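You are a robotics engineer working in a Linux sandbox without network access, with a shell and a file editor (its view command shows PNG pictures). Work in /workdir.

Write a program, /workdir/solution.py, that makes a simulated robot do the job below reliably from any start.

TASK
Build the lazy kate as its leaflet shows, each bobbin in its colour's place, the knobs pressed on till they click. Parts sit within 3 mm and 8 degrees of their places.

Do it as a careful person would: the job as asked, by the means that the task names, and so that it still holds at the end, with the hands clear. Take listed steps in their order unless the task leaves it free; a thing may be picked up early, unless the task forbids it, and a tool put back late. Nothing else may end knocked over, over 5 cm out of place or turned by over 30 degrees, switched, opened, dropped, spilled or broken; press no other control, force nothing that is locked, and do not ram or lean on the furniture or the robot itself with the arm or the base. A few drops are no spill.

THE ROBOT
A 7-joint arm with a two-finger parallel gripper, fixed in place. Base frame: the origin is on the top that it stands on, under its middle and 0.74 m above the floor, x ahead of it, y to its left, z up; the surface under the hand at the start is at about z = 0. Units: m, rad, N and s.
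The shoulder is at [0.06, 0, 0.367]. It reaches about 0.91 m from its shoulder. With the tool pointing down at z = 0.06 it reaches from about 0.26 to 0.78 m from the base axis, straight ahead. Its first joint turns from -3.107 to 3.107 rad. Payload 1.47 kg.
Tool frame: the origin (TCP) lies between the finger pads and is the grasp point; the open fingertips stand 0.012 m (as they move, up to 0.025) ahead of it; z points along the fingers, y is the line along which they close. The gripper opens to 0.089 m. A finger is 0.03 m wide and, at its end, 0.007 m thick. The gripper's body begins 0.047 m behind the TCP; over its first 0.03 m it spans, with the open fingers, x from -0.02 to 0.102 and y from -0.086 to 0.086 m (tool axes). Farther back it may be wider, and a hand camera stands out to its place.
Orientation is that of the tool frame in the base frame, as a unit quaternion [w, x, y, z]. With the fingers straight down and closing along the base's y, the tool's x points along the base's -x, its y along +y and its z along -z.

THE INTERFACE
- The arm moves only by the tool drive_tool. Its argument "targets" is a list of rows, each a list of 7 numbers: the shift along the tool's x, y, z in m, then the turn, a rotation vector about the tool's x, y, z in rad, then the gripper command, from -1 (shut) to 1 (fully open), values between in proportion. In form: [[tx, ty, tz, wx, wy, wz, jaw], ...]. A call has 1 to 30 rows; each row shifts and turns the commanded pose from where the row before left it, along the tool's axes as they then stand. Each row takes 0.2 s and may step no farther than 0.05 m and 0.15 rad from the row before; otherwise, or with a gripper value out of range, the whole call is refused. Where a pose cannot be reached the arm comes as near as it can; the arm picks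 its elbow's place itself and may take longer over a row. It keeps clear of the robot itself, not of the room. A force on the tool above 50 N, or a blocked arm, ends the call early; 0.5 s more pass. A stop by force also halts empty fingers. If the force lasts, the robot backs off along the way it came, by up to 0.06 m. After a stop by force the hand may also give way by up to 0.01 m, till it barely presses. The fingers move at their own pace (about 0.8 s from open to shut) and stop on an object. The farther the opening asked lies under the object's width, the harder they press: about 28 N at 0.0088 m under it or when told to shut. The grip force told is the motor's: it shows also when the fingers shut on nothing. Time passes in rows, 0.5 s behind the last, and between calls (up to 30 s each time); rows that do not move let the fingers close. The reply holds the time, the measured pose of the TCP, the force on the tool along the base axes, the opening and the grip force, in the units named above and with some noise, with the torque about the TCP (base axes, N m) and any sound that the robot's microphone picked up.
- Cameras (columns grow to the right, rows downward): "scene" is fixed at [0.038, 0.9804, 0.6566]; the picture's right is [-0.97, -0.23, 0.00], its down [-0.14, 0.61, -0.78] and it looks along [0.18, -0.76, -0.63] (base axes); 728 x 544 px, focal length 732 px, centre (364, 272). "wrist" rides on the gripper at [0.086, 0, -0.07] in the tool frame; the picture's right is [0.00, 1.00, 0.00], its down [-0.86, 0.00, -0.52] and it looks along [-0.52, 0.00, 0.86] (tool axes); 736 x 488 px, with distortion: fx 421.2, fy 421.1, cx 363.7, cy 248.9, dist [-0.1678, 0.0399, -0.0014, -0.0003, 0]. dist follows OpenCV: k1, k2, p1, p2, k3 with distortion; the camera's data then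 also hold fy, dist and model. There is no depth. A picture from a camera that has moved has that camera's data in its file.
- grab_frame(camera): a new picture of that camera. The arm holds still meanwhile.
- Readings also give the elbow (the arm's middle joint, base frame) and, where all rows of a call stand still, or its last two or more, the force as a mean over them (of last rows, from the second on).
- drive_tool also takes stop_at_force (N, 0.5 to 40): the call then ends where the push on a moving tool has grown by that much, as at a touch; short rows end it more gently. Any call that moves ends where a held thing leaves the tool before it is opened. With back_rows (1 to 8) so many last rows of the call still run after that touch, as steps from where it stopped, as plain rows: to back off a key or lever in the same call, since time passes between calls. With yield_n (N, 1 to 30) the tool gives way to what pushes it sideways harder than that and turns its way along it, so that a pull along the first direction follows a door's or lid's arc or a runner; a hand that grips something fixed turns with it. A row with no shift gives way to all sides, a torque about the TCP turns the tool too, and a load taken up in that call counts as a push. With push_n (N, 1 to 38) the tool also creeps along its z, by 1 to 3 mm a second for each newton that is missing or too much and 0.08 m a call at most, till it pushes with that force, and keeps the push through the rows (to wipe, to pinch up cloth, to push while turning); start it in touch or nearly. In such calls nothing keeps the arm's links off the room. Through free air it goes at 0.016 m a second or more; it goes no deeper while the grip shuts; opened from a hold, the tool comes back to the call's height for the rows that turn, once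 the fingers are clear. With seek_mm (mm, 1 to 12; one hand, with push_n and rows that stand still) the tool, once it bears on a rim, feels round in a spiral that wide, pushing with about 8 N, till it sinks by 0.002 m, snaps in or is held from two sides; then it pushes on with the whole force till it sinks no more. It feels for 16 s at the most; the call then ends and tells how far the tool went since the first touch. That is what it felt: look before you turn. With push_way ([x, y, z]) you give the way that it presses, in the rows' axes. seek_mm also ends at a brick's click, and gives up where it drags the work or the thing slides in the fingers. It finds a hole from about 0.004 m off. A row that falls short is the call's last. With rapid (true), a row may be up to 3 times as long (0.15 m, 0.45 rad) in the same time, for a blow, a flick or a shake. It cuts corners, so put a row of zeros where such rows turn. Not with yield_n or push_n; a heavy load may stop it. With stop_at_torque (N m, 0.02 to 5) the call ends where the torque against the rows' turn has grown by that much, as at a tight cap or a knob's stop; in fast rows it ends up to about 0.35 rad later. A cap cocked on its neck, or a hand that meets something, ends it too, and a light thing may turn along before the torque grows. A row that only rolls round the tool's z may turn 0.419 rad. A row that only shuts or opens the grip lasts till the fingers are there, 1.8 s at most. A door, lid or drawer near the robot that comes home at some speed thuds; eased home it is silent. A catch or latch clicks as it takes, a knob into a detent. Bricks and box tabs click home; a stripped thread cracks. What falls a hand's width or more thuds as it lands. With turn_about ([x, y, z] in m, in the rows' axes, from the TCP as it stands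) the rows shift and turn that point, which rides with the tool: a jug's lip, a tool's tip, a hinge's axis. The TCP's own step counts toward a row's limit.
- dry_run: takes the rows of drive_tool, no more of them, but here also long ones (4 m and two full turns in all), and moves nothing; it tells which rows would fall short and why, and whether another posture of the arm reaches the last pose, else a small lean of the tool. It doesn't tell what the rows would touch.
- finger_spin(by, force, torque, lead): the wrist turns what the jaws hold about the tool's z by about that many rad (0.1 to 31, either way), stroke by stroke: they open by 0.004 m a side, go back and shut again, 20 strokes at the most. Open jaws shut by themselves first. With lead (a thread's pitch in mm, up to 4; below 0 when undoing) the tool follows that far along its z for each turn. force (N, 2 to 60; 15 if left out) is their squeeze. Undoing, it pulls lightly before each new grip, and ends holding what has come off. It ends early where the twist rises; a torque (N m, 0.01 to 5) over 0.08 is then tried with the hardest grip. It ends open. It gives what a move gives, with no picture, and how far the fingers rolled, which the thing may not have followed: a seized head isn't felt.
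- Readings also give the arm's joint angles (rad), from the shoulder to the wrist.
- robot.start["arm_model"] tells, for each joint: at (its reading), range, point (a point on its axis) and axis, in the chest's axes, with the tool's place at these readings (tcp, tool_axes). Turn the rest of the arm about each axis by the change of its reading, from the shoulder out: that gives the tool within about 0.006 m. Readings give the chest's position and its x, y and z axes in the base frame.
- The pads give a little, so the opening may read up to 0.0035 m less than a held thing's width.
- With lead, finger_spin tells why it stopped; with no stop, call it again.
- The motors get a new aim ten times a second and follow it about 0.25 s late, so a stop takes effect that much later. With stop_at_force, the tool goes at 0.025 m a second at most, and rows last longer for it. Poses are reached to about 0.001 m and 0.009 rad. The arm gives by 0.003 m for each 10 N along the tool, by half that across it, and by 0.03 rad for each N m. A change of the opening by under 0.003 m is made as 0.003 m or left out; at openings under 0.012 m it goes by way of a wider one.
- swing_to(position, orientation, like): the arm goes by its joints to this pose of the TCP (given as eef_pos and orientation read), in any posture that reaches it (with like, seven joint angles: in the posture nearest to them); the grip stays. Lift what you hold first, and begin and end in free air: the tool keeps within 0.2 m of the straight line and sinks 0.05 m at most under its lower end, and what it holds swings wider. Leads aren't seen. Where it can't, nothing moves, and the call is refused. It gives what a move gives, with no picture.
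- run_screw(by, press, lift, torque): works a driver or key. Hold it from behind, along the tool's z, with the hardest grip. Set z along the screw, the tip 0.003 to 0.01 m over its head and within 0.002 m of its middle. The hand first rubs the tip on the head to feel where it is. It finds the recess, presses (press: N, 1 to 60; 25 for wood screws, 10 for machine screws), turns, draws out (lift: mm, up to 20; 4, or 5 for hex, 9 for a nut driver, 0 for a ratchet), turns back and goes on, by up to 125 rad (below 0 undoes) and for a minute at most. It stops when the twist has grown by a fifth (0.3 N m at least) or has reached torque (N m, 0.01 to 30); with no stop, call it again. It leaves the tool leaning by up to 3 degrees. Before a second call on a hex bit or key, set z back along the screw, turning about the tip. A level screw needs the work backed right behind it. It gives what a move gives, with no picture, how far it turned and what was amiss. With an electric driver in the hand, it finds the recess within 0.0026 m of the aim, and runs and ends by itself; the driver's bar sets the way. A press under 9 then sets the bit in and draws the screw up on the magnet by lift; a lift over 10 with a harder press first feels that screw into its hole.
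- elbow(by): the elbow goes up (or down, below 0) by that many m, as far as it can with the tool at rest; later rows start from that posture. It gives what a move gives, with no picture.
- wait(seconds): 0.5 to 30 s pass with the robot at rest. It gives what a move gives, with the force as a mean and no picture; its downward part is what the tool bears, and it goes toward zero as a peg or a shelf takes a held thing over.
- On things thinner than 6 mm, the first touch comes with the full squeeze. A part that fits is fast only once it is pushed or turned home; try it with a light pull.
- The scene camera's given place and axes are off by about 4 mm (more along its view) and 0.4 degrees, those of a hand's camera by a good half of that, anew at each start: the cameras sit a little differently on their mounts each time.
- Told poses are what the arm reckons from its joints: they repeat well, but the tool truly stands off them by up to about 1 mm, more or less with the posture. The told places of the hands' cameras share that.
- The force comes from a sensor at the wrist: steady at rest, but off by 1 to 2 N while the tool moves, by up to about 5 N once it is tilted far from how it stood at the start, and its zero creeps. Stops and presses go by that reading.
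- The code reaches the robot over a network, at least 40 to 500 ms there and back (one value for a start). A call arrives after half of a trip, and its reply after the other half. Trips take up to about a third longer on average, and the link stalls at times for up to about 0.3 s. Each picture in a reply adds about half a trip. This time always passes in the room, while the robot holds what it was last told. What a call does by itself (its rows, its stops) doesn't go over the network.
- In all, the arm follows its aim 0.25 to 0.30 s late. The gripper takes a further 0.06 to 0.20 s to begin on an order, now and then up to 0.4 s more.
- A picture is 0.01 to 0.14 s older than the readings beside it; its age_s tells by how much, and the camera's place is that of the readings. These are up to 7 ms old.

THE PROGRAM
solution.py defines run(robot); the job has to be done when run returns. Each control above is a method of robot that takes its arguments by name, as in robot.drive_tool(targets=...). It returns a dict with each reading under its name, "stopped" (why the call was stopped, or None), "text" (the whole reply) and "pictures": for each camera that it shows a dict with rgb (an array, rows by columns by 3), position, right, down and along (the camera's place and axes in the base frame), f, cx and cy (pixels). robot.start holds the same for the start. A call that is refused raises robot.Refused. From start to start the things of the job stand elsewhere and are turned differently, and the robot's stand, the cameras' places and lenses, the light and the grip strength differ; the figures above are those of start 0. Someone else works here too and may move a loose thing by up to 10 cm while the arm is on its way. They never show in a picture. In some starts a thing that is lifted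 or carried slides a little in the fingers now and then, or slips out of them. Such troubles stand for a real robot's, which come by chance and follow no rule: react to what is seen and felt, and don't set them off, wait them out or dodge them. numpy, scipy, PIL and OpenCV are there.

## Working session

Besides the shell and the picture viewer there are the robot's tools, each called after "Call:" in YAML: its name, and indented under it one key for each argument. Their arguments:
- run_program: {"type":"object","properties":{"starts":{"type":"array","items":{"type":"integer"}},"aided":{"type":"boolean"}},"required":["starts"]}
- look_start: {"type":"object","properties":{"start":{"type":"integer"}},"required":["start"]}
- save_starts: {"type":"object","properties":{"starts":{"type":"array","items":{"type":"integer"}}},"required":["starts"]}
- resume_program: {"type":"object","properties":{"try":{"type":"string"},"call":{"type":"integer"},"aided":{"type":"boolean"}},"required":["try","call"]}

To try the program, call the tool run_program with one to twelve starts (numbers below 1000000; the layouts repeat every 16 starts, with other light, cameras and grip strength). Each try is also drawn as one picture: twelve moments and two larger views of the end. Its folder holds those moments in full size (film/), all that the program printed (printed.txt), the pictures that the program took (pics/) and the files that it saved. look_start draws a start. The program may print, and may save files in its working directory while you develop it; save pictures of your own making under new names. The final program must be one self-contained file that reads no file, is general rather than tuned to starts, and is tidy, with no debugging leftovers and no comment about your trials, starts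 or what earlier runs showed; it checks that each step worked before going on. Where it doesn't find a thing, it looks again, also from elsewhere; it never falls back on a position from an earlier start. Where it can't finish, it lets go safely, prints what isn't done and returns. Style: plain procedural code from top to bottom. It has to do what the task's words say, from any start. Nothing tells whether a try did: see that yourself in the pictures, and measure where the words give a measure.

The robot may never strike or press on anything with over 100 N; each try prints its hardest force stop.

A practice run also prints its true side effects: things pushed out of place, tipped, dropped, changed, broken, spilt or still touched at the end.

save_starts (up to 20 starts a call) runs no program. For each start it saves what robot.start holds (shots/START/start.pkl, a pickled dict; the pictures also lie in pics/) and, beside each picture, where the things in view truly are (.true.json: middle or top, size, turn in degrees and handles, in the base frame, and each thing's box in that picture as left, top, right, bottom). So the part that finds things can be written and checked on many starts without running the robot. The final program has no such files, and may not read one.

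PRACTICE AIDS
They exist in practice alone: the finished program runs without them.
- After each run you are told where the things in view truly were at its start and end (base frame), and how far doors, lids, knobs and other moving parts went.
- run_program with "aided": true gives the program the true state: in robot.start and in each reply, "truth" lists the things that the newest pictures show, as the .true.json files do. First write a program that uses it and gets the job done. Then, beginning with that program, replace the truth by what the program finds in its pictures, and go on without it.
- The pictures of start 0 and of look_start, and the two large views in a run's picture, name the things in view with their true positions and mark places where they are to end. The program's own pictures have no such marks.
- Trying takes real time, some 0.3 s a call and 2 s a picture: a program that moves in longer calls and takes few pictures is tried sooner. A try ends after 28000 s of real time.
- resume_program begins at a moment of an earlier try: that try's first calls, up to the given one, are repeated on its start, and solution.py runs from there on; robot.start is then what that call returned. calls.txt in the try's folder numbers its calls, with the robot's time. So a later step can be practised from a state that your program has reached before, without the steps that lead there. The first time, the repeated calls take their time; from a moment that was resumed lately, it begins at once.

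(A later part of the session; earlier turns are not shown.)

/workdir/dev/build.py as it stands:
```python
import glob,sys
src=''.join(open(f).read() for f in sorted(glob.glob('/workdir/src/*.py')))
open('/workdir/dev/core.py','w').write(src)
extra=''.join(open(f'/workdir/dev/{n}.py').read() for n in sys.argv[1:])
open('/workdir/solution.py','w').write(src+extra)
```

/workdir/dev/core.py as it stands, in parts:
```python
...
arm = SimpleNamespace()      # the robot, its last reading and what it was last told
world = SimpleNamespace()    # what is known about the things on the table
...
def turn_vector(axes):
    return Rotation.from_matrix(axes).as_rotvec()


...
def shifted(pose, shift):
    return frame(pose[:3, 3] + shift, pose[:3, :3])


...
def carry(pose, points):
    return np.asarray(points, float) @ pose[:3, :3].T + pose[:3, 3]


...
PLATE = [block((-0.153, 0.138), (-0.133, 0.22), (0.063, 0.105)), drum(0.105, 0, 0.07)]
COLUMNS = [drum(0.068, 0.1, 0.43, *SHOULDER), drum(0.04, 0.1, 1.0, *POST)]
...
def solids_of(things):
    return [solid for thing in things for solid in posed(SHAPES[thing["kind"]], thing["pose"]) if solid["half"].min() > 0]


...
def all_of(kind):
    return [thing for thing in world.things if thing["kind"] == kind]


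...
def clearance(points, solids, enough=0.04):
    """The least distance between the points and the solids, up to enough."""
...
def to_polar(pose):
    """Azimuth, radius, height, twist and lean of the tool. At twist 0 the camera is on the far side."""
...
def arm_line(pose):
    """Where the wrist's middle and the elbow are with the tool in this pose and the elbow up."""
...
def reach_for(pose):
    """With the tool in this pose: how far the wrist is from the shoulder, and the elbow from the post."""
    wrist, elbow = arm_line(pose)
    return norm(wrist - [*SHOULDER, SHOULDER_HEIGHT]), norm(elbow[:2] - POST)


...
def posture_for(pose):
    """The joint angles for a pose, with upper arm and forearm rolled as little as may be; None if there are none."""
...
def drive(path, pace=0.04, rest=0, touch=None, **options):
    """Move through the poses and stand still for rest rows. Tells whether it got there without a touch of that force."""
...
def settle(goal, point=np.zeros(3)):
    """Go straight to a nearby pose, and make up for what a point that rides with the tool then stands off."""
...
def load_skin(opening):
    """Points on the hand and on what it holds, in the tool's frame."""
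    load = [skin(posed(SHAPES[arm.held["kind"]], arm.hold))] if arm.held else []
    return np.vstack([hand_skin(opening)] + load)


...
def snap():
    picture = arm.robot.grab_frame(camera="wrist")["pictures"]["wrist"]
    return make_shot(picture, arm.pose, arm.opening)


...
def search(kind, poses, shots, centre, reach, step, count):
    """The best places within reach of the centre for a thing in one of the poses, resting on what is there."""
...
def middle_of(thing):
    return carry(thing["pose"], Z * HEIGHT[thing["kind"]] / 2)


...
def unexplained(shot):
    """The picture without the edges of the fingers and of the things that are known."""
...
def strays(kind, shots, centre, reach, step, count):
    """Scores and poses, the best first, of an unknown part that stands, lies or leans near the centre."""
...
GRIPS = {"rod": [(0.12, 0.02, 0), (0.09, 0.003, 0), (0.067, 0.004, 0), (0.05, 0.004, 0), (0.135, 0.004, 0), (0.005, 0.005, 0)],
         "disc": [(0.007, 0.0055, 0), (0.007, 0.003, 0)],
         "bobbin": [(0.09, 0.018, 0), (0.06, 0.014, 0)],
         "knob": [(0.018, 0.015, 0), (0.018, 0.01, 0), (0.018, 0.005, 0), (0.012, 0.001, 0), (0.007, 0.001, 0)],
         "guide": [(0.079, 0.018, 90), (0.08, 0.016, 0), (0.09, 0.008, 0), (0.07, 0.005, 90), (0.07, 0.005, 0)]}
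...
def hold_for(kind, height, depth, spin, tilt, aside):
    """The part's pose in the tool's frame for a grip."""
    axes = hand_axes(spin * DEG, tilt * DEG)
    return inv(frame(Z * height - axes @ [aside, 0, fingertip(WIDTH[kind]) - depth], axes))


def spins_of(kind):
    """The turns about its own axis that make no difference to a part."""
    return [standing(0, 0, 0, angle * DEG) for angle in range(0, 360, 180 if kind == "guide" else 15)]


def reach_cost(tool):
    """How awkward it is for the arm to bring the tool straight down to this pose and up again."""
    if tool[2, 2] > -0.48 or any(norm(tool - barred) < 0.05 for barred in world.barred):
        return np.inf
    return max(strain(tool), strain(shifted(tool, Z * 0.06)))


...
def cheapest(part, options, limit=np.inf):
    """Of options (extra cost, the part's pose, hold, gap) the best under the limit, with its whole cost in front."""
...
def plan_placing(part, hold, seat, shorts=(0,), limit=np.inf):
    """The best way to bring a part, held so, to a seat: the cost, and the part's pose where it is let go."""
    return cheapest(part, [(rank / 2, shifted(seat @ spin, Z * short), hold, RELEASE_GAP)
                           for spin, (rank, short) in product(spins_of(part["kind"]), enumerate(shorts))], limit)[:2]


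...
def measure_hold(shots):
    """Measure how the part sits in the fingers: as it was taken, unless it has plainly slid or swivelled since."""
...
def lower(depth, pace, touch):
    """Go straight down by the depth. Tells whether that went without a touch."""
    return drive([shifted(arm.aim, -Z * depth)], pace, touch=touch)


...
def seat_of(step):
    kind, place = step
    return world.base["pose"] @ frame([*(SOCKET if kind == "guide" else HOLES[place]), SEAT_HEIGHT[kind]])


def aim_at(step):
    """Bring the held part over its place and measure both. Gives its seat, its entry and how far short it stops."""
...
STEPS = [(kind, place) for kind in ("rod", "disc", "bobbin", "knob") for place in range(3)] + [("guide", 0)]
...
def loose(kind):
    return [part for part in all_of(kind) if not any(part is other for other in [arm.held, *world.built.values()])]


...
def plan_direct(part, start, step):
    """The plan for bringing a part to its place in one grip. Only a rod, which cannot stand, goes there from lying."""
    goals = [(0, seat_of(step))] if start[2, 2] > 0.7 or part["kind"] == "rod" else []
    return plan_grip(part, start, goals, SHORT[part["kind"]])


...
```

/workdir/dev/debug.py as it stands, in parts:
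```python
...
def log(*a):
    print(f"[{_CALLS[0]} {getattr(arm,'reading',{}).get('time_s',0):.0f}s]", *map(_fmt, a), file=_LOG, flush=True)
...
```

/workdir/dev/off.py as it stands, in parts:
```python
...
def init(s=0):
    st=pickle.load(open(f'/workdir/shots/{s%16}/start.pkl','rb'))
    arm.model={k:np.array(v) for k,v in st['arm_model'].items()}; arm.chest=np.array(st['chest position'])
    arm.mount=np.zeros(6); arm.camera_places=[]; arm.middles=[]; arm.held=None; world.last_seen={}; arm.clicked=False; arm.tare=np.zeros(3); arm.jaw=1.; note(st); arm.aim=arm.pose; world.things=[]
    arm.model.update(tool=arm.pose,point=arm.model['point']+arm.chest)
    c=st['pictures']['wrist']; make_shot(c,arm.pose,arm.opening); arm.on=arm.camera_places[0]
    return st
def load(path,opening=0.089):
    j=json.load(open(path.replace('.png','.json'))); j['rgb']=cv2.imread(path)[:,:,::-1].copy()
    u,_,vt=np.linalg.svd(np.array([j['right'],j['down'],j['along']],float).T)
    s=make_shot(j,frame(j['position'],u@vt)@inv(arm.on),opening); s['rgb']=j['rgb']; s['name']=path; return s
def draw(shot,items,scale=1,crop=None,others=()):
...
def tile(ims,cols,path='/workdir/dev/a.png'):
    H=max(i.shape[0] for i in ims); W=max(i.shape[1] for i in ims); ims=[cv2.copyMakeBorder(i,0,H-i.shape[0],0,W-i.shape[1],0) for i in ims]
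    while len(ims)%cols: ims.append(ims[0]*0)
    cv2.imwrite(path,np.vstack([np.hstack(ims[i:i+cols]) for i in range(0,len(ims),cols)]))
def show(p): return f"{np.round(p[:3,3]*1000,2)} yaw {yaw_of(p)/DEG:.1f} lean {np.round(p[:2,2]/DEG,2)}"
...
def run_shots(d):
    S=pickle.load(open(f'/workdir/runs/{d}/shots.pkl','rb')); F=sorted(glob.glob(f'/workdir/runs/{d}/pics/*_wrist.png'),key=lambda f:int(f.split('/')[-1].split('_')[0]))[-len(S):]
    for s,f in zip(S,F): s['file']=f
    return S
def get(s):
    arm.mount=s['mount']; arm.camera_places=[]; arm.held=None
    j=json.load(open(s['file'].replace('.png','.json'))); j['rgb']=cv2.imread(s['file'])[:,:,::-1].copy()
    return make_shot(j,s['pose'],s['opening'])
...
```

```bash
cd /workdir; cat > dev/t31.py <<'E'
from off import *
core.log=lambda *a:None
init(1)
S=run_shots('021_start65'); s=[x for x in S if x['call']==148][0]
world.things=s['things']; world.base=all_of('base')[0]; world.barred=[]; world.built={}
for t in all_of('rod'): print(show(t['pose']))
for step in STEPS:
    for p in all_of(step[0]):
        if norm((p['pose'] - seat_of(step))[:3, 3]) < 0.004: world.built[step] = p
part=loose('rod')[0]; print(show(part['pose']), show(seat_of(('rod',2))))
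print(plan_direct(part,part['pose'],('rod',2))[0])
for grip in GRIPS['rod'][:2]:
  for tilt in (0,10,-10,20,-20,30,-30):
    hold=hold_for('rod',*grip,tilt,0)
    print(grip,tilt,'take %.1f'%cheapest(part,[(0,part['pose'],hold@sp,.009) for sp in spins_of('rod')])[0],'place %.1f'%plan_placing(part,hold,seat_of(('rod',2)))[0], [ (round(reach_cost(seat_of(('rod',2))@sp@inv(hold)),1)) for sp in spins_of('rod')[::3]])
for c in (152,167,170,183): 
    s=[x for x in S if x['call']==c][0]; print(c,[show(t['pose']) for t in s['things'] if t['kind']=='rod'], s['hold'])
E
python3 dev/t31.py
```

```text
[296.53 192.43  12.  ] yaw -179.4 lean [0. 0.]
[297.51  97.43  12.  ] yaw 135.6 lean [0. 0.]
[369.62 -63.48  10.63] yaw -88.1 lean [-1.91 57.19]
[369.62 -63.48  10.63] yaw -88.1 lean [-1.91 57.19] [298.49   2.44  12.  ] yaw -89.4 lean [0. 0.]
inf
(0.12, 0.02, 0) 0 take inf place 0.0 [np.float64(0.8), np.float64(1.7), inf, np.float64(1.7), np.float64(0.8), np.float64(0.2), np.float64(0.0), np.float64(0.2)]
(0.12, 0.02, 0) 10 take inf place 0.0 [np.float64(1.1), np.float64(4.6), inf, np.float64(4.6), np.float64(1.1), np.float64(0.3), np.float64(0.0), np.float64(0.3)]
(0.12, 0.02, 0) -10 take inf place 1.0 [np.float64(1.1), np.float64(1.8), inf, np.float64(1.8), np.float64(1.1), np.float64(3.1), inf, np.float64(3.1)]
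(0.12, 0.02, 0) 20 take inf place 0.0 [np.float64(1.8), inf, inf, inf, np.float64(1.8), np.float64(0.4), np.float64(0.0), np.float64(0.4)]
(0.12, 0.02, 0) -20 take inf place 1.7 [np.float64(1.8), np.float64(2.0), inf, np.float64(2.0), np.float64(1.8), inf, inf, inf]
(0.12, 0.02, 0) 30 take inf place 0.0 [np.float64(2.4), inf, inf, inf, np.float64(2.4), np.float64(0.5), np.float64(0.0), np.float64(0.5)]
(0.12, 0.02, 0) -30 take inf place 2.0 [np.float64(2.4), np.float64(2.1), inf, np.float64(2.1), np.float64(2.4), inf, inf, inf]
(0.09, 0.003, 0) 0 take inf place 0.0 [np.float64(0.8), np.float64(1.7), inf, np.float64(1.7), np.float64(0.8), np.float64(0.2), np.float64(0.0), np.float64(0.2)]
(0.09, 0.003, 0) 10 take inf place 0.0 [np.float64(1.1), inf, inf, inf, np.float64(1.1), np.float64(0.3), np.float64(0.0), np.float64(0.3)]
(0.09, 0.003, 0) -10 take inf place 1.0 [np.float64(1.1), np.float64(1.8), inf, np.float64(1.8), np.float64(1.1), inf, inf, inf]
(0.09, 0.003, 0) 20 take inf place 0.0 [np.float64(1.7), inf, inf, inf, np.float64(1.7), np.float64(0.4), np.float64(0.0), np.float64(0.4)]
(0.09, 0.003, 0) -20 take inf place 1.7 [np.float64(1.8), np.float64(2.0), inf, np.float64(2.0), np.float64(1.8), inf, inf, inf]
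(0.09, 0.003, 0) 30 take inf place 0.0 [np.float64(2.3), inf, inf, inf, np.float64(2.3), np.float64(0.5), np.float64(0.0), np.float64(0.5)]
(0.09, 0.003, 0) -30 take inf place 2.0 [np.float64(2.3), np.float64(2.0), inf, np.float64(2.0), np.float64(2.3), inf, inf, inf]
152 ['[296.53 192.43  12.  ] yaw -179.4 lean [0. 0.]', '[297.51  97.43  12.  ] yaw 135.6 lean [0. 0.]', '[369.62 -63.48  10.63] yaw -88.1 lean [-1.91 57.19]'] [[-0.50081968 -0.86552212  0.00714864 -0.00119974]
 [-0.86555103  0.50081204 -0.00295147  0.00106159]
 [-0.00102556 -0.00766567 -0.99997009  0.12460115]
 [ 0.          0.          0.          1.        ]]
167 ['[296.53 192.43  12.  ] yaw -179.4 lean [0. 0.]', '[297.51  97.43  12.  ] yaw 135.6 lean [0. 0.]', '[556.9  451.72  10.63] yaw 42.3 lean [-42.34 -38.49]'] [[-1.39660863e-03 -5.96181604e-04 -9.99998847e-01 -6.10336102e-03]
 [-9.20774831e-04  9.99999399e-01 -5.94895970e-04  1.06159464e-03]
 [ 9.99998601e-01  9.19942933e-04 -1.39715674e-03  2.00710889e-02]
 [ 0.00000000e+00  0.00000000e+00  0.00000000e+00  1.00000000e+00]]
170 ['[296.53 192.43  12.  ] yaw -179.4 lean [0. 0.]', '[297.51  97.43  12.  ] yaw 135.6 lean [0. 0.]', '[557.74 451.54  10.63] yaw 42.0 lean [-42.5  -38.31]'] [[-1.39660863e-03 -5.96181604e-04 -9.99998847e-01 -6.10336102e-03]
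 [-9.20774831e-04  9.99999399e-01 -5.94895970e-04  1.06159464e-03]
 [ 9.99998601e-01  9.19942933e-04 -1.39715674e-03  2.00710889e-02]
 [ 0.00000000e+00  0.00000000e+00  0.00000000e+00  1.00000000e+00]]
183 ['[296.53 192.43  12.  ] yaw -179.4 lean [0. 0.]', '[297.51  97.43  12.  ] yaw 135.6 lean [0. 0.]', '[556.02 450.53  10.63] yaw 42.1 lean [-42.45 -38.36]'] [[-6.15971491e-01 -9.12171760e-04 -7.87767916e-01  2.83193852e-02]
 [-9.33080007e-05  9.99999407e-01 -1.08495933e-03  1.06159464e-03]
 [ 7.87768439e-01 -5.94798967e-04 -6.15971211e-01  5.13722407e-02]
 [ 0.00000000e+00  0.00000000e+00  0.00000000e+00  1.00000000e+00]]
```

```bash
cd /workdir; ls runs/021_start65/film; cat > dev/t31.py <<'E'
from off import *
core.log=lambda *a:None
init(1)
S=run_shots('021_start65'); s=[x for x in S if x['call']==183][0]
world.things=s['things']; world.base=all_of('base')[0]; world.barred=[]; world.built={}
for step in STEPS:
    for p in all_of(step[0]):
        if norm((p['pose'] - seat_of(step))[:3, 3]) < 0.004: world.built[step] = p
part=loose('rod')[0]; arm.held=part; arm.hold=s['hold']; step=('rod',2)
cost,pose=plan_placing(part,arm.hold,seat_of(step)); print(cost)
tool=pose@inv(arm.hold); print(np.round(tool,3), to_polar(tool), reach_for(tool), arm_line(tool))
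tool=shifted(pose,Z*(.022+.025))@inv(arm.hold)
for side in (-1,1):
    g=shifted(tool, (tool[:3, :3] @ [-0.025, side * 0.05, 0]) * [1, 1, 0]); print(np.round(g[:3,3],3), reach_for(g), np.round(posture_for(g),2))
    pts=carry(g,load_skin(.008))
    for t in world.things:
        if t is not part: 
            c=clearance(pts,solids_of([t]))
            if c<.04: print('  ',t['kind'],np.round(t['pose'][:3,3],3),round(c,4))
    print('  plate',clearance(pts,PLATE),clearance(pts,COLUMNS))
E
python3 dev/t31.py
```

```text
00_0s.png
01_30s.png
02_80s.png
03_105s.png
04_152s.png
05_195s.png
06_236s.png
07_348s.png
08_429s.png
09_537s.png
10_706s.png
11_840s.png
0.20578461154661207
[[ 0.53   0.509 -0.678  0.318]
 [ 0.314 -0.861 -0.4    0.015]
 [-0.788 -0.001 -0.616  0.066]
 [ 0.     0.     0.     1.   ]] [ 0.05819342  0.25823191  0.06595408 -0.47634434  0.00124942 -0.90717723] (np.float64(0.4019677343487715), np.float64(0.3784993182030742)) (array([0.43537774, 0.11068978, 0.2752537 ]), array([0.26302068, 0.05986586, 0.57676817]))
[0.279 0.05  0.113] (np.float64(0.36929597498161776), np.float64(0.33201850706414526)) [ 0.41  0.42 -0.05  2.34 -0.13  1.28 -0.08]
   base [0.28  0.097 0.   ] 0.025
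   rod [0.298 0.097 0.012] -0.0017
  plate 0.04 0.04
[ 0.33  -0.036  0.113] (np.float64(0.3937229466860489), np.float64(0.36564516392083685)) [ 0.24  0.48 -0.11  2.24 -0.28  1.29 -0.21]
   base [0.28  0.097 0.   ] 0.025
   leaflet [0.447 0.077 0.   ] 0.0264
  plate 0.04 0.04
```

```bash
cd /workdir; cat > dev/t32.py <<'E'
import sys,glob,re
kind=sys.argv[1]
for d in sorted(glob.glob('/workdir/runs/01[4-9]*')+glob.glob('/workdir/runs/02*')):
    try: L=open(d+'/log.txt').read().split('\n')
    except: continue
    cur=None; out=[]
    def flush():
        if cur and cur[0]==kind and sum(o.startswith('F') for o in out)>=int(sys.argv[2]): print(d[-11:],cur[1],' '.join(out))
    for l in L:
        m=re.search(r"STEP \('(\w+)', (\d)\)",l)
        if m:
            if m.groups()!=cur: flush(); out=[]
            cur=m.groups()
        m=re.search(r"probe (\w)\w+ \[(.*?), (.*?), (.*?)\]",l)
        if m: out.append("%s(%.1f,%.1f,%.1f)"%(m.group(1),*map(float,m.groups()[1:])))
        m=re.search(r"hold ([\d.-]+) \[(.*?)\] \S+ ([\d.-]+) \[(.*?)\]",l)
        if m: out.append("H[%s|%s]"%(m.group(1)+':'+','.join(m.group(2).split()),m.group(3)+':'+','.join(m.group(4).split())))
    flush()
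E
python3 dev/t32.py rod 2 | cut -c1-420
```

```text
016_start36 2 H[0.79:-1.7,0.7,0.1|0.70:-2.5,0.6,1.8] F(-0.2,0.3,-1.0) F(0.4,-0.1,-1.5) F(-0.7,-0.9,-0.7) F(0.5,1.8,-0.7) H[0.78:-4.2,1.,-0.|0.71:-5.6,0.9,1.3] F(0.3,-0.7,-1.3) T(-0.3,1.4,-18.1)
017_start43 1 H[0.76:0.6,0.,-0.|0.76:0.5,-0.,-0.2] F(-0.2,-0.3,-1.3) F(1.0,0.6,-0.1) T(-0.5,-0.0,-18.1)
017_start43 2 H[0.79:-0.5,-0.3,0.1|0.76:-1.5,-0.2,1.7] F(-0.3,-0.2,-0.8) F(0.7,0.6,0.0) T(-0.6,-0.0,-17.4)
017_start50 0 H[0.70:0.4,-1.1,0.5|0.67:-0.6,-1.,3.] F(0.4,-0.1,-1.2) F(-0.8,0.4,-0.6) T(0.2,-1.1,-18.0)
021_start64 2 H[0.73:1.9,-0.,0.1|0.79:-0.4,-0.,3.5] F(-0.7,-0.5,0.7) F(1.0,-0.2,0.8) F(-0.1,-0.1,0.8) F(0.2,0.9,0.8) H[0.75:1.5,0.2,0.3|0.80:-0.8,0.2,4.] F(-0.3,0.2,0.8) T(0.6,-0.2,-17.5)
021_start66 1 H[0.83:1.4,0.,-0.|0.82:1.3,0.1,-0.1] F(-0.0,0.2,-1.4) F(-0.3,-0.1,-0.9) T(0.4,-0.8,-17.7)
021_start66 2 H[0.67:1.7,0.5,0.4|0.71:0.4,0.6,4.4] F(0.2,1.4,-0.0) F(0.1,0.5,-0.0) T(0.6,-0.4,-17.1)
021_start67 1 H[0.79:-1.7,0.4,0.2|0.75:-3.8,0.3,4.6] F(-0.2,0.9,-1.4) F(-0.3,1.4,-1.6) F(-0.2,-0.3,-0.3) F(0.9,0.4,-0.4) H[0.77:-4.2,0.6,0.1|0.79:-5.8,0.5,2.5] F(-0.3,-0.5,-0.4) F(1.2,0.4,-0.6) F(1.0,1.3,-0.7) F(-0.2,0.6,-0.5) F(0.7,-0.6,-0.7) F(-1.1,0.4,-0.9) F(0.3,0.2,-1.0) F(-0.6,-1.5,-1.1) F(-1.0,-0.5,-1.2) F(-0.2,1.9,-0.8) H[0.34:-4.4,0.8,0.|0.72:-11.9,0.5,0.2] F(-0.0,-0.6,-1.5) F(-0.4,0.5,-2.0) F(0.9,0.8,-3.0) 
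021_start67 2 H[0.76:-2.,0.2,-0.5|0.76:-2.,0.2,-0.7] F(0.2,-0.5,-1.3) F(-0.4,0.4,-1.2) F(-0.5,0.5,-1.3) F(0.4,0.3,-1.2) H[0.77:-4.6,-0.1,0.4|0.77:-4.6,-0.1,0.2] F(0.1,-0.3,-1.5) F(-0.1,-0.2,-1.5) F(0.7,0.8,-2.0) F(-1.2,0.5,-1.8) T(-0.6,1.2,-17.8)
```

```bash
cd /workdir; cp -r src /tmp/src_v4; cat > dev/e_drift.py <<'E'
def experiment():
    step=('rod',1)
    seat, entry, short = aim_at(step)
    spot = shifted(entry, world.base['pose'][:3,:3] @ [0.02,-0.0,0])
    for pace,force in ((0.002,3),(0.001,3),(0.0005,2),(0.002,3),(0.001,2)):
        for i in range(3):
            settle(shifted(spot, Z * 0.004) @ inv(arm.hold), arm.hold[:3, 3])
            p0=arm.pose.copy()
            through = lower(0.012, pace, force)
            log('probe', pace, force, through, ((arm.pose @ arm.hold)[:3, 3] - spot[:3, 3])*1000, (inv(p0)@arm.pose)[:3,3]*1000, turn_vector((inv(p0)@arm.pose)[:3,:3])*1000, arm.force, arm.reading['text'][-200:] if i==0 else '')
            drive([shifted(arm.aim, Z * 0.008)])
            arm.taken = arm.hold
            measure_hold([snap()])
E
python3 dev/mkres.py 021_start67 84 e_drift; sed -n 78,92p runs/021_start67/calls.txt; python3 - <<'E'
import pickle
S=pickle.load(open('/workdir/runs/021_start67/shots.pkl','rb')); print([(s['call'],s['held']) for s in S if 70<s['call']<100])
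E
```

```text
78 193.9 s grab_frame
79 196.6 s swing_to
80 196.9 s grab_frame
81 198.6 s drive_tool
82 202.6 s drive_tool
83 203.7 s drive_tool
84 205.5 s drive_tool
85 207.1 s drive_tool
86 208.3 s drive_tool
87 210.5 s swing_to
88 210.7 s grab_frame
89 213.1 s drive_tool
90 213.3 s grab_frame
91 216.2 s drive_tool
92 217.3 s drive_tool
[(78, None), (80, None), (88, 'rod'), (90, 'rod')]
```

```bash
cd /workdir; python3 dev/mkres.py 021_start67 88 e_drift; ls runs/021_start67
```

```text
calls.txt
film
film.png
log.txt
pics
printed.txt
shots.pkl
solution.py
```

Call:
resume_program:
  try: "021_start67"
  call: 88

```text
start 67: the program ran to its end; ended at 205 s after 0 calls; force stops 0; side effects: kate rod0 is still touched; picture: runs/022_start67/film.png
truly, at the start (base frame, m): kate base middle [0.277, 0.2, 0.017], turned -91.0 degrees; bobbin rod middle [0.376, -0.06, 0.087], turned -103.0 degrees; leather brake disc middle [0.299, -0.04, 0.01], turned -103.0 degrees; plying bobbin middle [0.36, 0.453, 0.056], turned -75.0 degrees; bobbin rod middle [0.36, -0.128, 0.087], turned -103.0 degrees; leather brake disc middle [0.181, -0.145, 0.01], turned -180.0 degrees; plying bobbin middle [0.259, 0.602, 0.056], turned 49.0 degrees; bobbin rod middle [0.343, -0.196, 0.087], turned -103.0 degrees; leather brake disc middle [0.258, -0.157, 0.01], turned -134.0 degrees; plying bobbin middle [0.259, 0.483, 0.056], turned -31.0 degrees; yarn guide middle [0.365, 0.586, 0.068], turned -88.0 degrees; rod knob middle [0.235, -0.067, 0.019], turned 103.0 degrees; rod knob middle [0.189, -0.221, 0.013], turned 100.0 degrees; rod knob middle [0.182, -0.088, 0.019], turned 100.0 degrees; lazy kate tray middle [0.292, 0.522, 0.015], turned -88.0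 degrees; lazy kate leaflet middle [0.547, 0.21, 0.133], turned -90.0 degrees
truly, at the end (base frame, m): kate base middle [0.277, 0.2, 0.017], turned -91.0 degrees; bobbin rod middle [0.241, 0.216, 0.136], turned -46.0 degrees; leather brake disc middle [0.299, -0.04, 0.01], turned -103.0 degrees; plying bobbin middle [0.36, 0.453, 0.056], turned -75.0 degrees; bobbin rod middle [0.297, 0.294, 0.089], turned -18.0 degrees; leather brake disc middle [0.181, -0.145, 0.01], turned -180.0 degrees; plying bobbin middle [0.259, 0.602, 0.056], turned 49.0 degrees; bobbin rod middle [0.343, -0.197, 0.087], turned -104.0 degrees; leather brake disc middle [0.258, -0.158, 0.01], turned -134.0 degrees; plying bobbin middle [0.259, 0.483, 0.056], turned -31.0 degrees; yarn guide middle [0.365, 0.586, 0.068], turned -88.0 degrees; rod knob middle [0.235, -0.067, 0.019], turned 103.0 degrees; rod knob middle [0.189, -0.221, 0.013], turned 100.0 degrees; rod knob middle [0.182, -0.088, 0.019], turned 100.0 degrees; lazy kate leaflet middle [0.547, 0.21, 0.133], turned -90.0 degrees; lazy kate tray middle [0.292, 0.522, 0.015], turned -88.0 degrees
```

```bash
cd /workdir; cat runs/022_start67/log.txt | cut -c1-400
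```

```text
[88 205s] CRASH  try: restore(robot); experiment()          ~~~~~~~^^^^^^^   File "solution.py", line 1672, in restore     arm.held = loose(s['held'])[0] if len(loose(s['held'])) == 1 else min(loose(s['held']), key=lambda p: plan_direct(p, [q for q in STEPS if q not in world.done][0])[0])                                                                       ~~~^^^^^^^^^^^^^^^^^^^^^^^^^^^^^^^^^^^^^
```

```bash
cd /workdir; sed -i 's/plan_direct(p, \[q for/plan_direct(p, p["pose"], [q for/' dev/mkres.py; python3 dev/mkres.py 021_start67 88 e_drift
```

```text
(no output)
```

Call:
resume_program:
  try: "021_start67"
  call: 88

```text
start 67: the program ran to its end; ended at 306 s after 77 calls; force stops 0; side effects: kate rod0 is still touched; picture: runs/023_start67/film.png
truly, at the start (base frame, m): kate base middle [0.277, 0.2, 0.017], turned -91.0 degrees; bobbin rod middle [0.376, -0.06, 0.087], turned -103.0 degrees; leather brake disc middle [0.299, -0.04, 0.01], turned -103.0 degrees; plying bobbin middle [0.36, 0.453, 0.056], turned -75.0 degrees; bobbin rod middle [0.36, -0.128, 0.087], turned -103.0 degrees; leather brake disc middle [0.181, -0.145, 0.01], turned -180.0 degrees; plying bobbin middle [0.259, 0.602, 0.056], turned 49.0 degrees; bobbin rod middle [0.343, -0.196, 0.087], turned -103.0 degrees; leather brake disc middle [0.258, -0.157, 0.01], turned -134.0 degrees; plying bobbin middle [0.259, 0.483, 0.056], turned -31.0 degrees; yarn guide middle [0.365, 0.586, 0.068], turned -88.0 degrees; rod knob middle [0.235, -0.067, 0.019], turned 103.0 degrees; rod knob middle [0.189, -0.221, 0.013], turned 100.0 degrees; rod knob middle [0.182, -0.088, 0.019], turned 100.0 degrees; lazy kate tray middle [0.292, 0.522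, 0.015], turned -88.0 degrees; lazy kate leaflet middle [0.547, 0.21, 0.133], turned -90.0 degrees
truly, at the end (base frame, m): kate base middle [0.277, 0.2, 0.017], turned -91.0 degrees; bobbin rod middle [0.296, 0.18, 0.119], turned -46.0 degrees; leather brake disc middle [0.299, -0.04, 0.01], turned -103.0 degrees; plying bobbin middle [0.36, 0.453, 0.056], turned -75.0 degrees; bobbin rod middle [0.297, 0.294, 0.089], turned -18.0 degrees; leather brake disc middle [0.181, -0.145, 0.01], turned -180.0 degrees; plying bobbin middle [0.259, 0.602, 0.056], turned 49.0 degrees; bobbin rod middle [0.343, -0.197, 0.087], turned -104.0 degrees; leather brake disc middle [0.258, -0.158, 0.01], turned -134.0 degrees; plying bobbin middle [0.259, 0.483, 0.056], turned -31.0 degrees; yarn guide middle [0.365, 0.586, 0.068], turned -88.0 degrees; rod knob middle [0.235, -0.067, 0.019], turned 103.0 degrees; rod knob middle [0.189, -0.221, 0.013], turned 100.0 degrees; rod knob middle [0.182, -0.088, 0.019], turned 100.0 degrees; lazy kate leaflet middle [0.547, 0.21, 0.133], turned -90.0 degrees; lazy kate tray middle [0.282, -0.11, 0.016], turned -104.0 degrees
```

```bash
cd /workdir; grep -v settle runs/023_start67/log.txt | cut -c1-260
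```

```text
[92 210s] hold 0.81 [-2.1  0.7  0.2] -0.2 0.75 [-4.   0.6  4. ] -1.0
[92 210s] locate base 0.93 [1.13, -0.48, 0.0]
[95 216s] probe 0.00 3 False [0.26, 0.0, -0.39] [0.2, -0.1, 4.2] [-0.0, 0.0, 0.0] [-0.2, 0.1, 0.1] [[1.0, 0.0, 0.0], [0.0, 1.0, 0.0], [0.0, 0.0, 1.0]] stopped in row 4: the force on the tool changed by as much as was asked; the commanded pose now lies on the r
[97 217s] hold 0.84 [-0.3  0.1  0.1] -0.1 0.85 [-1.6  0.   2.9] -0.7
[100 222s] probe 0.00 3 False [1.35, 0.93, -0.45] [0.79, 0.31, 4.0] [-0.74, 1.86, 0.0] [-0.6, 0.2, 0.2] 
[102 223s] hold 0.85 [-0.1  0.1  0. ] -0.2 0.85 [-1.5  0.1  2.8] -0.7
[105 228s] probe 0.00 3 False [0.64, 0.11, -0.61] [-0.41, -0.09, 5.1] [-0.0, 0.0, 0.0] [-0.4, 0.5, 0.3] 
[107 229s] hold 0.83 [-0.4  0.1  0. ] -0.2 0.78 [-1.9  0.   3.3] -0.8
[110 234s] probe 0.00 3 False [-0.2, 0.03, -0.53] [-0.04, 0.11, 4.2] [-0.0, 0.0, 0.0] [-0.5, 0.3, 0.1] [[1.0, 0.0, 0.0], [0.0, 1.0, 0.0], [0.0, 0.0, 1.0]] stopped in row 7: the force on the tool changed by as much as was asked; the commanded pose now lies on t
[112 235s] hold 0.84 [-0.2  0.1  0. ] -0.2 0.84 [ 0.4  0.1 -1.1] 0.1
[115 240s] probe 0.00 3 False [0.94, 0.71, -0.79] [0.66, 1.08, 4.52] [1.12, 2.6, 0.02] [-0.6, 0.4, 0.3] 
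[117 241s] hold 0.81 [-0.5 -0.1  0. ] -0.1 0.81 [-1.7 -0.1  2.6] -0.6
[120 246s] probe 0.00 3 False [0.82, 0.43, -0.74] [0.89, -0.06, 5.12] [0.0, -0.0, -0.0] [-0.4, 0.2, 0.2] 
[122 248s] hold 0.80 [-0.4  0.   0. ] -0.2 0.82 [ 0.3  0.  -1.5] 0.1
[125 254s] probe 0.00 2 False [1.07, 0.46, -0.87] [-0.03, 0.03, 5.6] [0.0, -0.0, -0.0] [-0.4, 0.3, 0.2] [1.0, 0.0, 0.0], [0.0, 1.0, 0.0], [0.0, 0.0, 1.0]] stopped in row 13: the force on the tool changed by as much as was asked; the commanded pose now lies on 
[127 255s] hold 0.80 [-0.4 -0.   0. ] -0.1 0.84 [ 0.4 -0.  -1.5] 0.3
[129 260s] probe 0.00 2 False [0.29, -0.08, -1.03] [0.27, 0.17, 4.81] [0.0, -0.0, -0.0] [-0.4, 0.5, 0.1] 
[131 262s] hold 0.82 [-0.1  0.   0. ] -0.2 0.78 [-1.3  0.   2.6] -0.5
[134 268s] probe 0.00 2 False [-0.04, 1.12, -0.9] [0.36, -0.09, 4.81] [1.86, 0.74, 0.03] [-0.5, 0.4, 0.3] 
[136 269s] hold 0.80 [-1. -0.  0.] -0.3 0.78 [-2.5 -0.1  2.9] -0.9
[139 274s] probe 0.00 3 False [-0.04, 1.13, -1.16] [-0.31, -0.14, 4.69] [1.12, 2.6, 0.02] [-0.2, 0.6, -0.3] [[1.0, 0.0, 0.0], [0.0, 1.0, 0.0], [0.0, 0.0, 1.0]] stopped in row 4: the force on the tool changed by as much as was asked; the commanded pose now lies
[141 275s] hold 0.82 [-0.4 -0.1  0.1] -0.2 0.82 [-0.9 -0.1  1.2] 0.0
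[144 280s] probe 0.00 3 False [-1.19, 0.36, -1.36] [-0.48, -0.33, 5.48] [0.74, -1.86, 0.0] [-0.7, 0.0, 0.5] 
[146 281s] hold 0.82 [-1.2 -0.   0. ] -0.2 0.84 [-2.1  0.   2.7] -0.1
[149 286s] probe 0.00 3 False [-0.29, -0.29, -1.45] [-0.44, -0.06, 5.39] [-0.0, 0.0, 0.0] [-0.5, 0.2, 0.1] 
[151 287s] hold 0.82 [-0.8 -0.1  0. ] -0.1 0.82 [-1.3 -0.2  0.5] -0.8
[153 292s] probe 0.00 2 False [0.76, 1.09, -1.52] [0.89, -0.08, 5.84] [-0.0, -0.0, 0.0] [-0.1, 0.4, 0.1] [[1.0, 0.0, 0.0], [0.0, 1.0, 0.0], [0.0, 0.0, 1.0]] stopped in row 8: the force on the tool changed by as much as was asked; the commanded pose now lies on
[155 292s] hold 0.83 [-0.1 -0.   0. ] -0.2 0.81 [-0.9 -0.   1.1] -0.9
[158 298s] probe 0.00 2 False [0.25, 0.87, -1.69] [0.18, -0.2, 5.81] [8.17, 1.09, 0.18] [-0.3, 0.4, 0.1] 
[160 299s] hold 0.82 [-0.7  0.   0. ] -0.1 0.80 [-1.6 -0.   1.3] -0.9
[163 305s] probe 0.00 2 False [0.16, 0.9, -1.96] [-0.2, -0.07, 6.2] [0.0, 0.0, -0.0] [-0.4, 0.4, 0.0] 
[165 306s] hold 0.81 [-0.3  0.1  0. ] -0.1 0.81 [-0.9  0.   0.6] -1.1
```

```bash
cd /workdir; cat > dev/t33.py <<'E'
from off import *
core.log=lambda *a:None
init(3)
S=run_shots('021_start67'); T=[x for x in S if 304<x['call']<=312]
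print([x['call'] for x in T]); sh=[get(x) for x in T[:3]]
world.things=T[0]['things']; world.base=all_of('base')[0]
print([t for t in T[0]['truth'] if t['name'].endswith('rod')])
t=time.time()
for sc,p in strays('rod',sh,np.array([.35,0,0]),.22,.003,2): print('%.2f'%sc,np.round(middle_of(dict(kind='rod',pose=p))*1000),np.round(p[:3,2],2))
print(time.time()-t)
tile([draw(x,[('base',world.base['pose'])]) for x in sh]+[cv2.cvtColor((np.abs(unexplained(sh[1])['edges'])*255).clip(0,255).astype(np.uint8),cv2.COLOR_GRAY2BGR)],2)
E
python3 dev/t33.py
```

```text
[306, 308, 310, 312]
[{'name': 'bobbin rod', 'centre': [0.295, 0.199, 0.089], 'size': [0.018, 0.018, 0.154], 'yaw': -54.0, 'tilt': 0, 'foot_top_z': [0.012, 0.166]}, {'name': 'bobbin rod', 'centre': [0.297, 0.294, 0.089], 'size': [0.018, 0.018, 0.154], 'yaw': -18.0, 'tilt': 0, 'foot_top_z': [0.012, 0.166]}, {'name': 'bobbin rod', 'centre': [0.301, 0.014, 0.028], 'size': [0.018, 0.018, 0.154], 'yaw': 167.0, 'tilt': 76, 'foot_top_z': [-0.001, 0.057]}]
0.35 [301.  13.  28.] [-0.45  0.85  0.27]
0.25 [349. 216.   7.] [-0.07 -1.   -0.05]
0.24 [302.  13.  28.] [ 0.45 -0.85 -0.27]
0.21 [226. 174.  41.] [-0.11 -0.99 -0.05]
0.19 [347. 214.   2.] [-0.05 -1.   -0.03]
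0.18 [450. 114.   7.] [ 0.01 -1.   -0.05]
0.18 [225. 165.  38.] [-0.12 -0.99 -0.04]
0.16 [451. 121.   7.] [ 0.01 -1.   -0.03]
0.09 [514. -45.   7.] [-0.83  0.56 -0.05]
0.08 [347. 215.   2.] [0.05 1.   0.03]
0.06 [519. -44.  17.] [-0.78  0.61  0.15]
0.06 [223. 165.  38.] [0.1  0.99 0.04]
0.03 [449. 123.   7.] [0.   1.   0.03]
-0.05 [520. -45.  17.] [ 0.77 -0.62 -0.15]
114.1319215297699
```

View /workdir/dev/a.png

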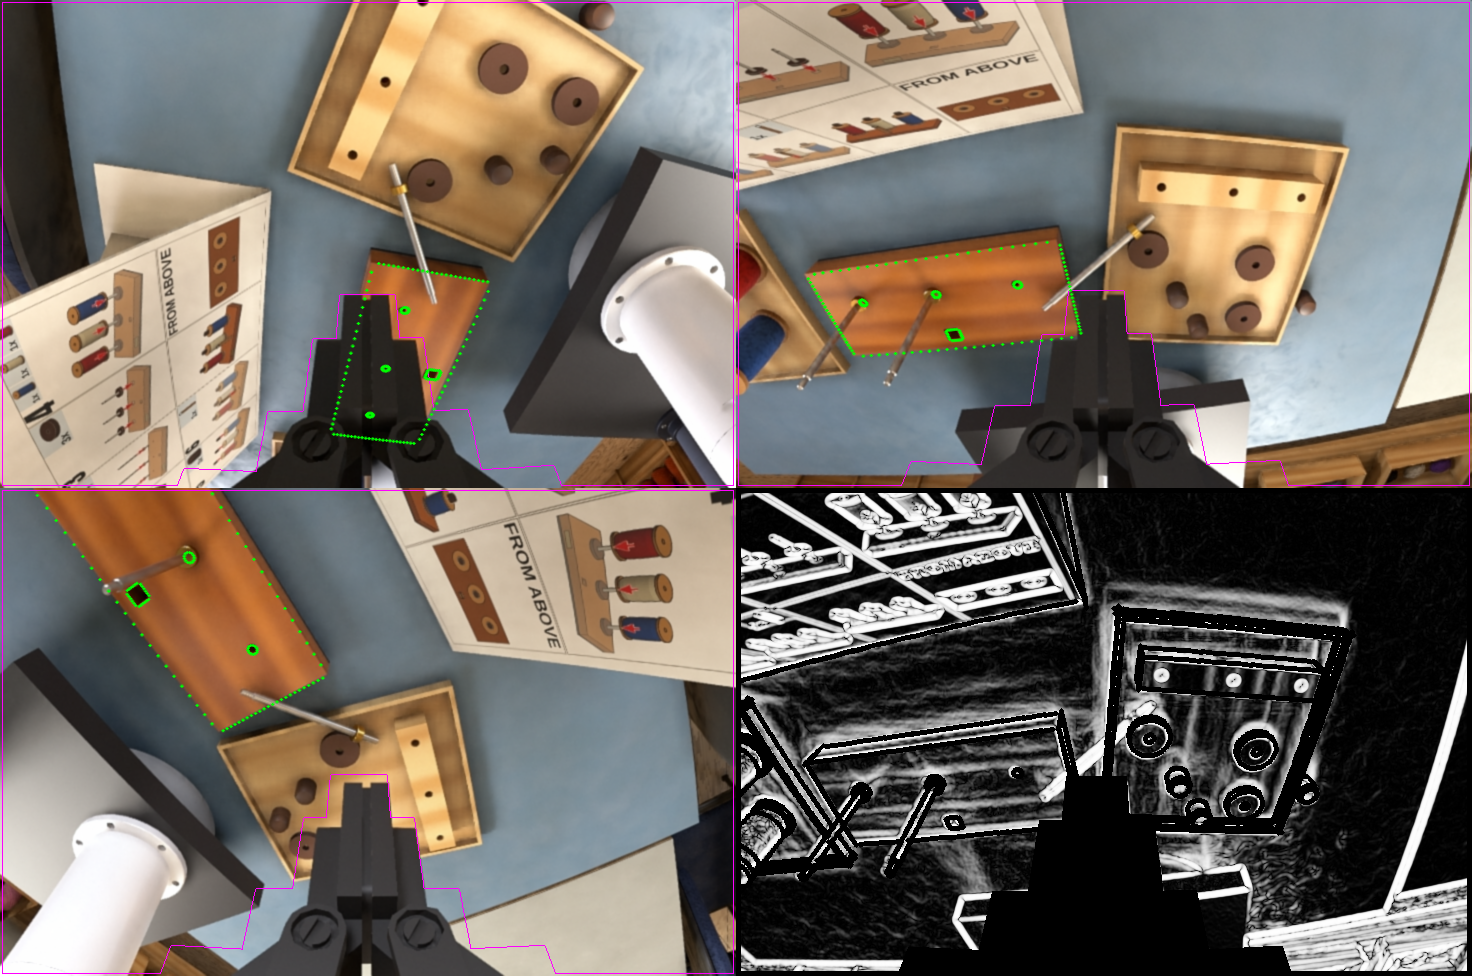

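```bash
cd /workdir; grep -n "SLIPPER\|TROUBLE\|HUNT" runs/021_start67/log.txt | cut -c1-150 | tail -22; awk '/SLIPPER \(.knob/{f=1} f' runs/021_start67/log.txt | grep -v "settle\|locate \(bobbin\|disc\|tray\|base\|guide\)\|refused" | cut -c1-200 | sed -n 1,48p
```

```text
743:[1773 6697s] HUNT knob [0.37, 0.14, 0.01] [([0.354, 0.142, 0.012], 90) ([0.297, 0.294, 0.167], 0) ([0.295, 0.199, 0.167], 0)]
749:[1797 6806s] HUNT knob [0.37, 0.14, 0.01] [([0.353, 0.141, 0.012], 90) ([0.297, 0.294, 0.167], 0) ([0.295, 0.199, 0.167], 0)]
755:[1821 6915s] HUNT knob [0.37, 0.14, 0.01] [([0.354, 0.141, 0.012], 90) ([0.297, 0.294, 0.167], 0) ([0.295, 0.199, 0.167], 0)]
762:[1851 7048s] TROUBLE no grip on a knob was found
768:[1872 7093s] HUNT knob [0.37, 0.14, 0.01] [([0.354, 0.14, 0.012], 90) ([0.297, 0.294, 0.167], 0) ([0.295, 0.199, 0.167], 0)]
774:[1897 7202s] HUNT knob [0.37, 0.14, 0.01] [([0.354, 0.139, 0.012], 90) ([0.297, 0.294, 0.167], 0) ([0.295, 0.199, 0.167], 0)]
780:[1921 7310s] HUNT knob [0.37, 0.14, 0.01] [([0.353, 0.139, 0.012], 90) ([0.297, 0.294, 0.167], 0) ([0.295, 0.199, 0.167], 0)]
786:[1945 7418s] HUNT knob [0.37, 0.14, 0.01] [([0.354, 0.138, 0.012], 90) ([0.297, 0.294, 0.167], 0) ([0.295, 0.199, 0.167], 0)]
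792:[1969 7526s] HUNT knob [0.37, 0.14, 0.01] [([0.353, 0.136, 0.012], 90) ([0.297, 0.294, 0.167], 0) ([0.295, 0.199, 0.167], 0)]
798:[1994 7636s] HUNT knob [0.37, 0.14, 0.01] [([0.354, 0.146, 0.012], 90) ([0.297, 0.294, 0.167], 0) ([0.295, 0.199, 0.167], 0)]
804:[2018 7745s] HUNT knob [0.37, 0.14, 0.01] [([0.354, 0.144, 0.012], 90) ([0.297, 0.294, 0.167], 0) ([0.295, 0.199, 0.167], 0)]
810:[2042 7854s] HUNT knob [0.37, 0.14, 0.01] [([0.354, 0.144, 0.012], 90) ([0.297, 0.294, 0.167], 0) ([0.295, 0.199, 0.167], 0)]
816:[2066 7963s] TROUBLE no grip on a knob was found
822:[2087 8007s] HUNT knob [0.37, 0.14, 0.01] [([0.353, 0.144, 0.012], 90) ([0.297, 0.294, 0.167], 0) ([0.295, 0.199, 0.167], 0)]
828:[2112 8116s] HUNT knob [0.37, 0.14, 0.01] [([0.353, 0.144, 0.012], 90) ([0.297, 0.294, 0.167], 0) ([0.295, 0.199, 0.167], 0)]
834:[2136 8225s] HUNT knob [0.37, 0.14, 0.01] [([0.353, 0.143, 0.012], 90) ([0.297, 0.294, 0.167], 0) ([0.295, 0.199, 0.167], 0)]
840:[2160 8335s] HUNT knob [0.37, 0.14, 0.01] [([0.353, 0.142, 0.012], 90) ([0.297, 0.294, 0.167], 0) ([0.295, 0.199, 0.167], 0)]
846:[2184 8444s] HUNT knob [0.37, 0.14, 0.01] [([0.354, 0.141, 0.012], 90) ([0.297, 0.294, 0.167], 0) ([0.295, 0.199, 0.167], 0)]
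852:[2209 8553s] HUNT knob [0.37, 0.14, 0.01] [([0.354, 0.141, 0.012], 90) ([0.297, 0.294, 0.167], 0) ([0.295, 0.199, 0.167], 0)]
858:[2233 8662s] HUNT knob [0.37, 0.14, 0.01] [([0.353, 0.14, 0.012], 90) ([0.297, 0.294, 0.167], 0) ([0.295, 0.199, 0.167], 0)]
864:[2257 8770s] HUNT knob [0.37, 0.14, 0.01] [([0.353, 0.14, 0.012], 90) ([0.297, 0.294, 0.167], 0) ([0.295, 0.199, 0.167], 0)]
870:[2281 8879s] TROUBLE no grip on a knob was found
[1273 4759s] SLIPPER ('knob', 0) [341.01, 160.71, 185.31]
[1274 4762s] TROUBLE a knob slipped out of the fingers
[1295 4806s] locate knob 0.05 [5.88, -1.99, 0.0]
[1301 4816s] locate knob 0.03 [9.0, -0.99, 0.0]
[1301 4816s] locate knob 0.79 [-0.01, 0.3, 0.0]
[1301 4816s] locate knob 0.85 [0.11, 0.03, 0.0]
[1301 4816s] STEP ('knob', 0)
[1301 4816s] HUNT knob [0.33, 0.22, 0.19] [([0.354, 0.139, 0.012], 87) ([0.189, -0.221, 0.013], 0) ([0.182, -0.088, 0.019], 0)]
[1313 4871s] stray knob 0.49 [354.18, 137.18, 12.0] [0.67/90 0.67/90 0.66/90 0.64/87 0.64/87 0.64/87]
[1313 4871s] plan 2.03
[1316 4896s] locate knob 0.77 [2.64, -0.47, 0.0]
[1327 4915s] hold 0.80 [-1.  -0.   0.6] -0.2 0.80 [-1.4  0.   0.9] -0.3
[1327 4915s] locate rod 0.45 [0.02, -0.01, -0.14]
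[1328 4918s]   aim [0.0, 0.0, 0.0]
[1331 4924s] probe False [0.85, 0.12, -0.3]
[1332 4924s]   aim [-0.25, 0.0, 0.0]
[1335 4929s] probe True [-1.15, -0.98, -10.0]
[1336 4929s]   ! drive_tool {'heard': 'snap'}
[1336 4930s] down [-0.87, -0.8, -0.18]
[1339 4933s] locate knob 0.82 [0.12, -0.41, -0.07]
[1339 4933s] STEP ('knob', 1)
[1339 4933s] plan 3.67
[1342 4944s] locate knob 0.90 [0.17, -1.18, 0.0]
[1354 4963s] hold 0.76 [-0.4  0.2  1.2] -0.1 0.77 [-1.   0.2  2. ] 0.2
[1354 4963s] locate rod 0.56 [0.02, 0.04, 0.02]
[1355 4966s]   aim [0.0, 0.0, 0.0]
[1357 4971s] probe True [0.52, 0.91, -8.66]
[1358 4972s] down [0.71, 2.37, 1.02]
[1361 4975s] locate knob 0.83 [-0.26, 0.37, 1.04]
[1365 4982s]   ! drive_tool {'heard': 'snap'}
[1365 4985s] pressed 20 True [4.7, 3.74, 26.04] [-1.5, 1.0, -0.6]
[1366 4987s] STEP ('knob', 2)
[1366 4987s] plan inf
[1366 4987s] stage inf
[1373 5029s] locate knob 0.04 [-8.0, 8.0, 0.0]
[1379 5040s] locate knob 0.07 [-12.64, 4.75, 0.0]
[1379 5040s] HUNT knob [0.37, 0.13, 0.01] [([0.353, 0.136, 0.012], 90) ([0.297, 0.294, 0.167], 0) ([0.295, 0.199, 0.167], 0)]
[1391 5092s] stray knob 0.76 [259.76, 312.52, 46.0] [0.27/90 0.19/90 0.09/0 0.05/90]
[1399 5124s] stray knob 0.54 [354.39, 134.18, 12.0] [0.66/90 0.66/90 0.64/90 0.64/90 0.63/90 0.41/29]
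[1399 5124s] plan inf
[1399 5124s] stage inf
[1405 5165s] locate knob 0.05 [-9.0, -12.0, 0.0]
[1411 5177s] locate knob 0.04 [-4.72, 5.6, 0.0]
[1411 5177s] HUNT knob [0.37, 0.13, 0.01] [([0.354, 0.136, 0.012], 90) ([0.297, 0.294, 0.167], 0) ([0.295, 0.199, 0.167], 0)]
[1423 5229s] stray knob 0.48 [259.09, 78.72, 46.0] [0.13/91 0.08/17 0.08/90 0.07/90 0.07/11 0.06/0]
[1430 5253s] stray knob 0.47 [257.69, 336.26, 46.0] [0.16/90 0.14/62 0.11/96 0.08/84 0.07/118 0.06/180]
[1438 5278s] stray knob 0.45 [354.47, 135.23, 13.54] [0.68/90 0.68/90 0.68/90 0.65/91 0.65/90 0.64/91]
[1438 5278s] plan inf
```

```bash
cd /workdir; for r in 64 66; do grep "SLIPPER\|TROUBLE\|stray\|stage\|  ! " runs/021_start$r/log.txt | cut -c1-170; echo; done
```

```text
[63 170s] SLIPPER ('rod', 0) [382.96, -94.16, 64.2]
[64 172s] TROUBLE a rod slipped out of the fingers
[103 282s] stray rod 0.58 [450.06, 8.57, 6.6] [0.67/93 0.67/93 0.67/93 0.66/93 0.65/92 0.65/92]
[144 391s] stage 14.32
[228 554s] SLIPPER ('disc', 0) [384.22, -33.97, 94.79]
[229 557s] TROUBLE a disc slipped out of the fingers
[268 668s] stray disc 0.55 [388.55, -17.08, 36.04] [0.68/1 0.67/1 0.67/1 0.66/1 0.66/1 0.65/1]
[365 855s]   ! drive_tool {'heard': 'thud'}
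[365 857s] SLIPPER ('bobbin', 1) [292.03, 380.65, 182.1]
[366 860s] TROUBLE a bobbin slipped out of the fingers
[406 975s] stray bobbin 0.59 [296.23, 482.91, 35.0] [0.56/90 0.56/90 0.54/90 0.53/90 0.53/90 0.53/90]
[406 975s] stage 9.09
[477 1139s] SLIPPER ('knob', 0) [265.45, -134.31, 57.0]
[478 1142s] TROUBLE a knob slipped out of the fingers
[517 1251s] stray knob 0.87 [265.12, -133.19, 18.5] [0.93/0 0.93/0 0.93/0 0.88/1 0.88/1 0.88/1]
[535 1297s]   ! drive_tool {'heard': 'snap'}
[566 1349s]   ! drive_tool {'heard': 'snap'}
[592 1394s]   ! drive_tool {'heard': 'snap'}
[605 1419s]   ! drive_tool {'heard': 'thud'}
[605 1422s] SLIPPER ('guide', 0) [308.35, 414.61, 153.11]
[606 1424s] TROUBLE a guide slipped out of the fingers
[646 1544s] stray guide 0.59 [337.27, 421.18, 22.92] [0.66/75 0.66/75 0.65/75 0.55/107 0.50/75 0.50/75]
[646 1544s] stage 6.71

[64 164s]   ! drive_tool {'heard': 'thud'}
[64 165s] SLIPPER ('rod', 0) [297.72, -273.93, 151.2]
[65 168s] TROUBLE a rod slipped out of the fingers
[104 271s] stray rod 0.64 [372.36, -203.05, 6.6] [0.71/93 0.71/93 0.68/93 0.67/91 0.66/91 0.66/91]
[224 491s] SLIPPER ('disc', 1) [276.5, -209.35, 156.3]
[225 494s] TROUBLE a disc slipped out of the fingers
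[264 588s] stray disc 0.92 [317.43, -258.42, 4.0] [0.94/0 0.94/0 0.94/0 0.89/0 0.89/0 0.89/0]
[361 764s]   ! drive_tool {'heard': 'thud'}
[361 766s] SLIPPER ('bobbin', 2) [381.46, -95.24, 185.1]
[362 769s] TROUBLE a bobbin slipped out of the fingers
[401 871s] stray bobbin 0.63 [487.21, -56.76, 29.0] [0.68/90 0.66/90 0.64/91 0.64/90 0.64/89 0.64/90]
[401 871s] stage 12.16
[418 927s] stage 5.76
[468 1010s]   ! drive_tool {'heard': 'thud'}
[468 1011s] SLIPPER ('knob', 0) [270.76, -206.04, 173.9]
[469 1014s] TROUBLE a knob slipped out of the fingers
[508 1115s] stray knob 0.65 [333.49, -276.28, 12.0] [0.73/90 0.73/90 0.73/90 0.72/90 0.72/90 0.72/90]
[540 1170s]   ! drive_tool {'heard': 'snap'}
[568 1212s]   ! drive_tool {'heard': 'snap'}
[569 1216s] stage inf
[593 1297s] stray knob 0.71 [358.7, -264.55, 13.1] [0.81/148 0.81/148 0.80/148 0.65/21 0.64/21 0.63/21]
[593 1297s] stage inf
[616 1394s] stray knob 0.67 [353.21, -248.0, 12.0] [0.77/90 0.77/90 0.77/90 0.73/90 0.73/90 0.72/91]
[616 1394s] stage 20.06
[632 1448s] stage 6.82
[680 1521s]   ! drive_tool {'heard': 'snap'}
[692 1546s]   ! drive_tool {'heard': 'thud'}
[692 1548s] SLIPPER ('guide', 0) [525.06, 23.53, 124.7]
[693 1551s] TROUBLE a guide slipped out of the fingers
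[734 1655s] stray guide 0.66 [473.67, -44.44, 15.03] [0.70/101 0.70/102 0.70/101 0.56/102 0.56/102 0.53/90]
[734 1655s] stage 16.91
[751 1710s] stage 8.07
```

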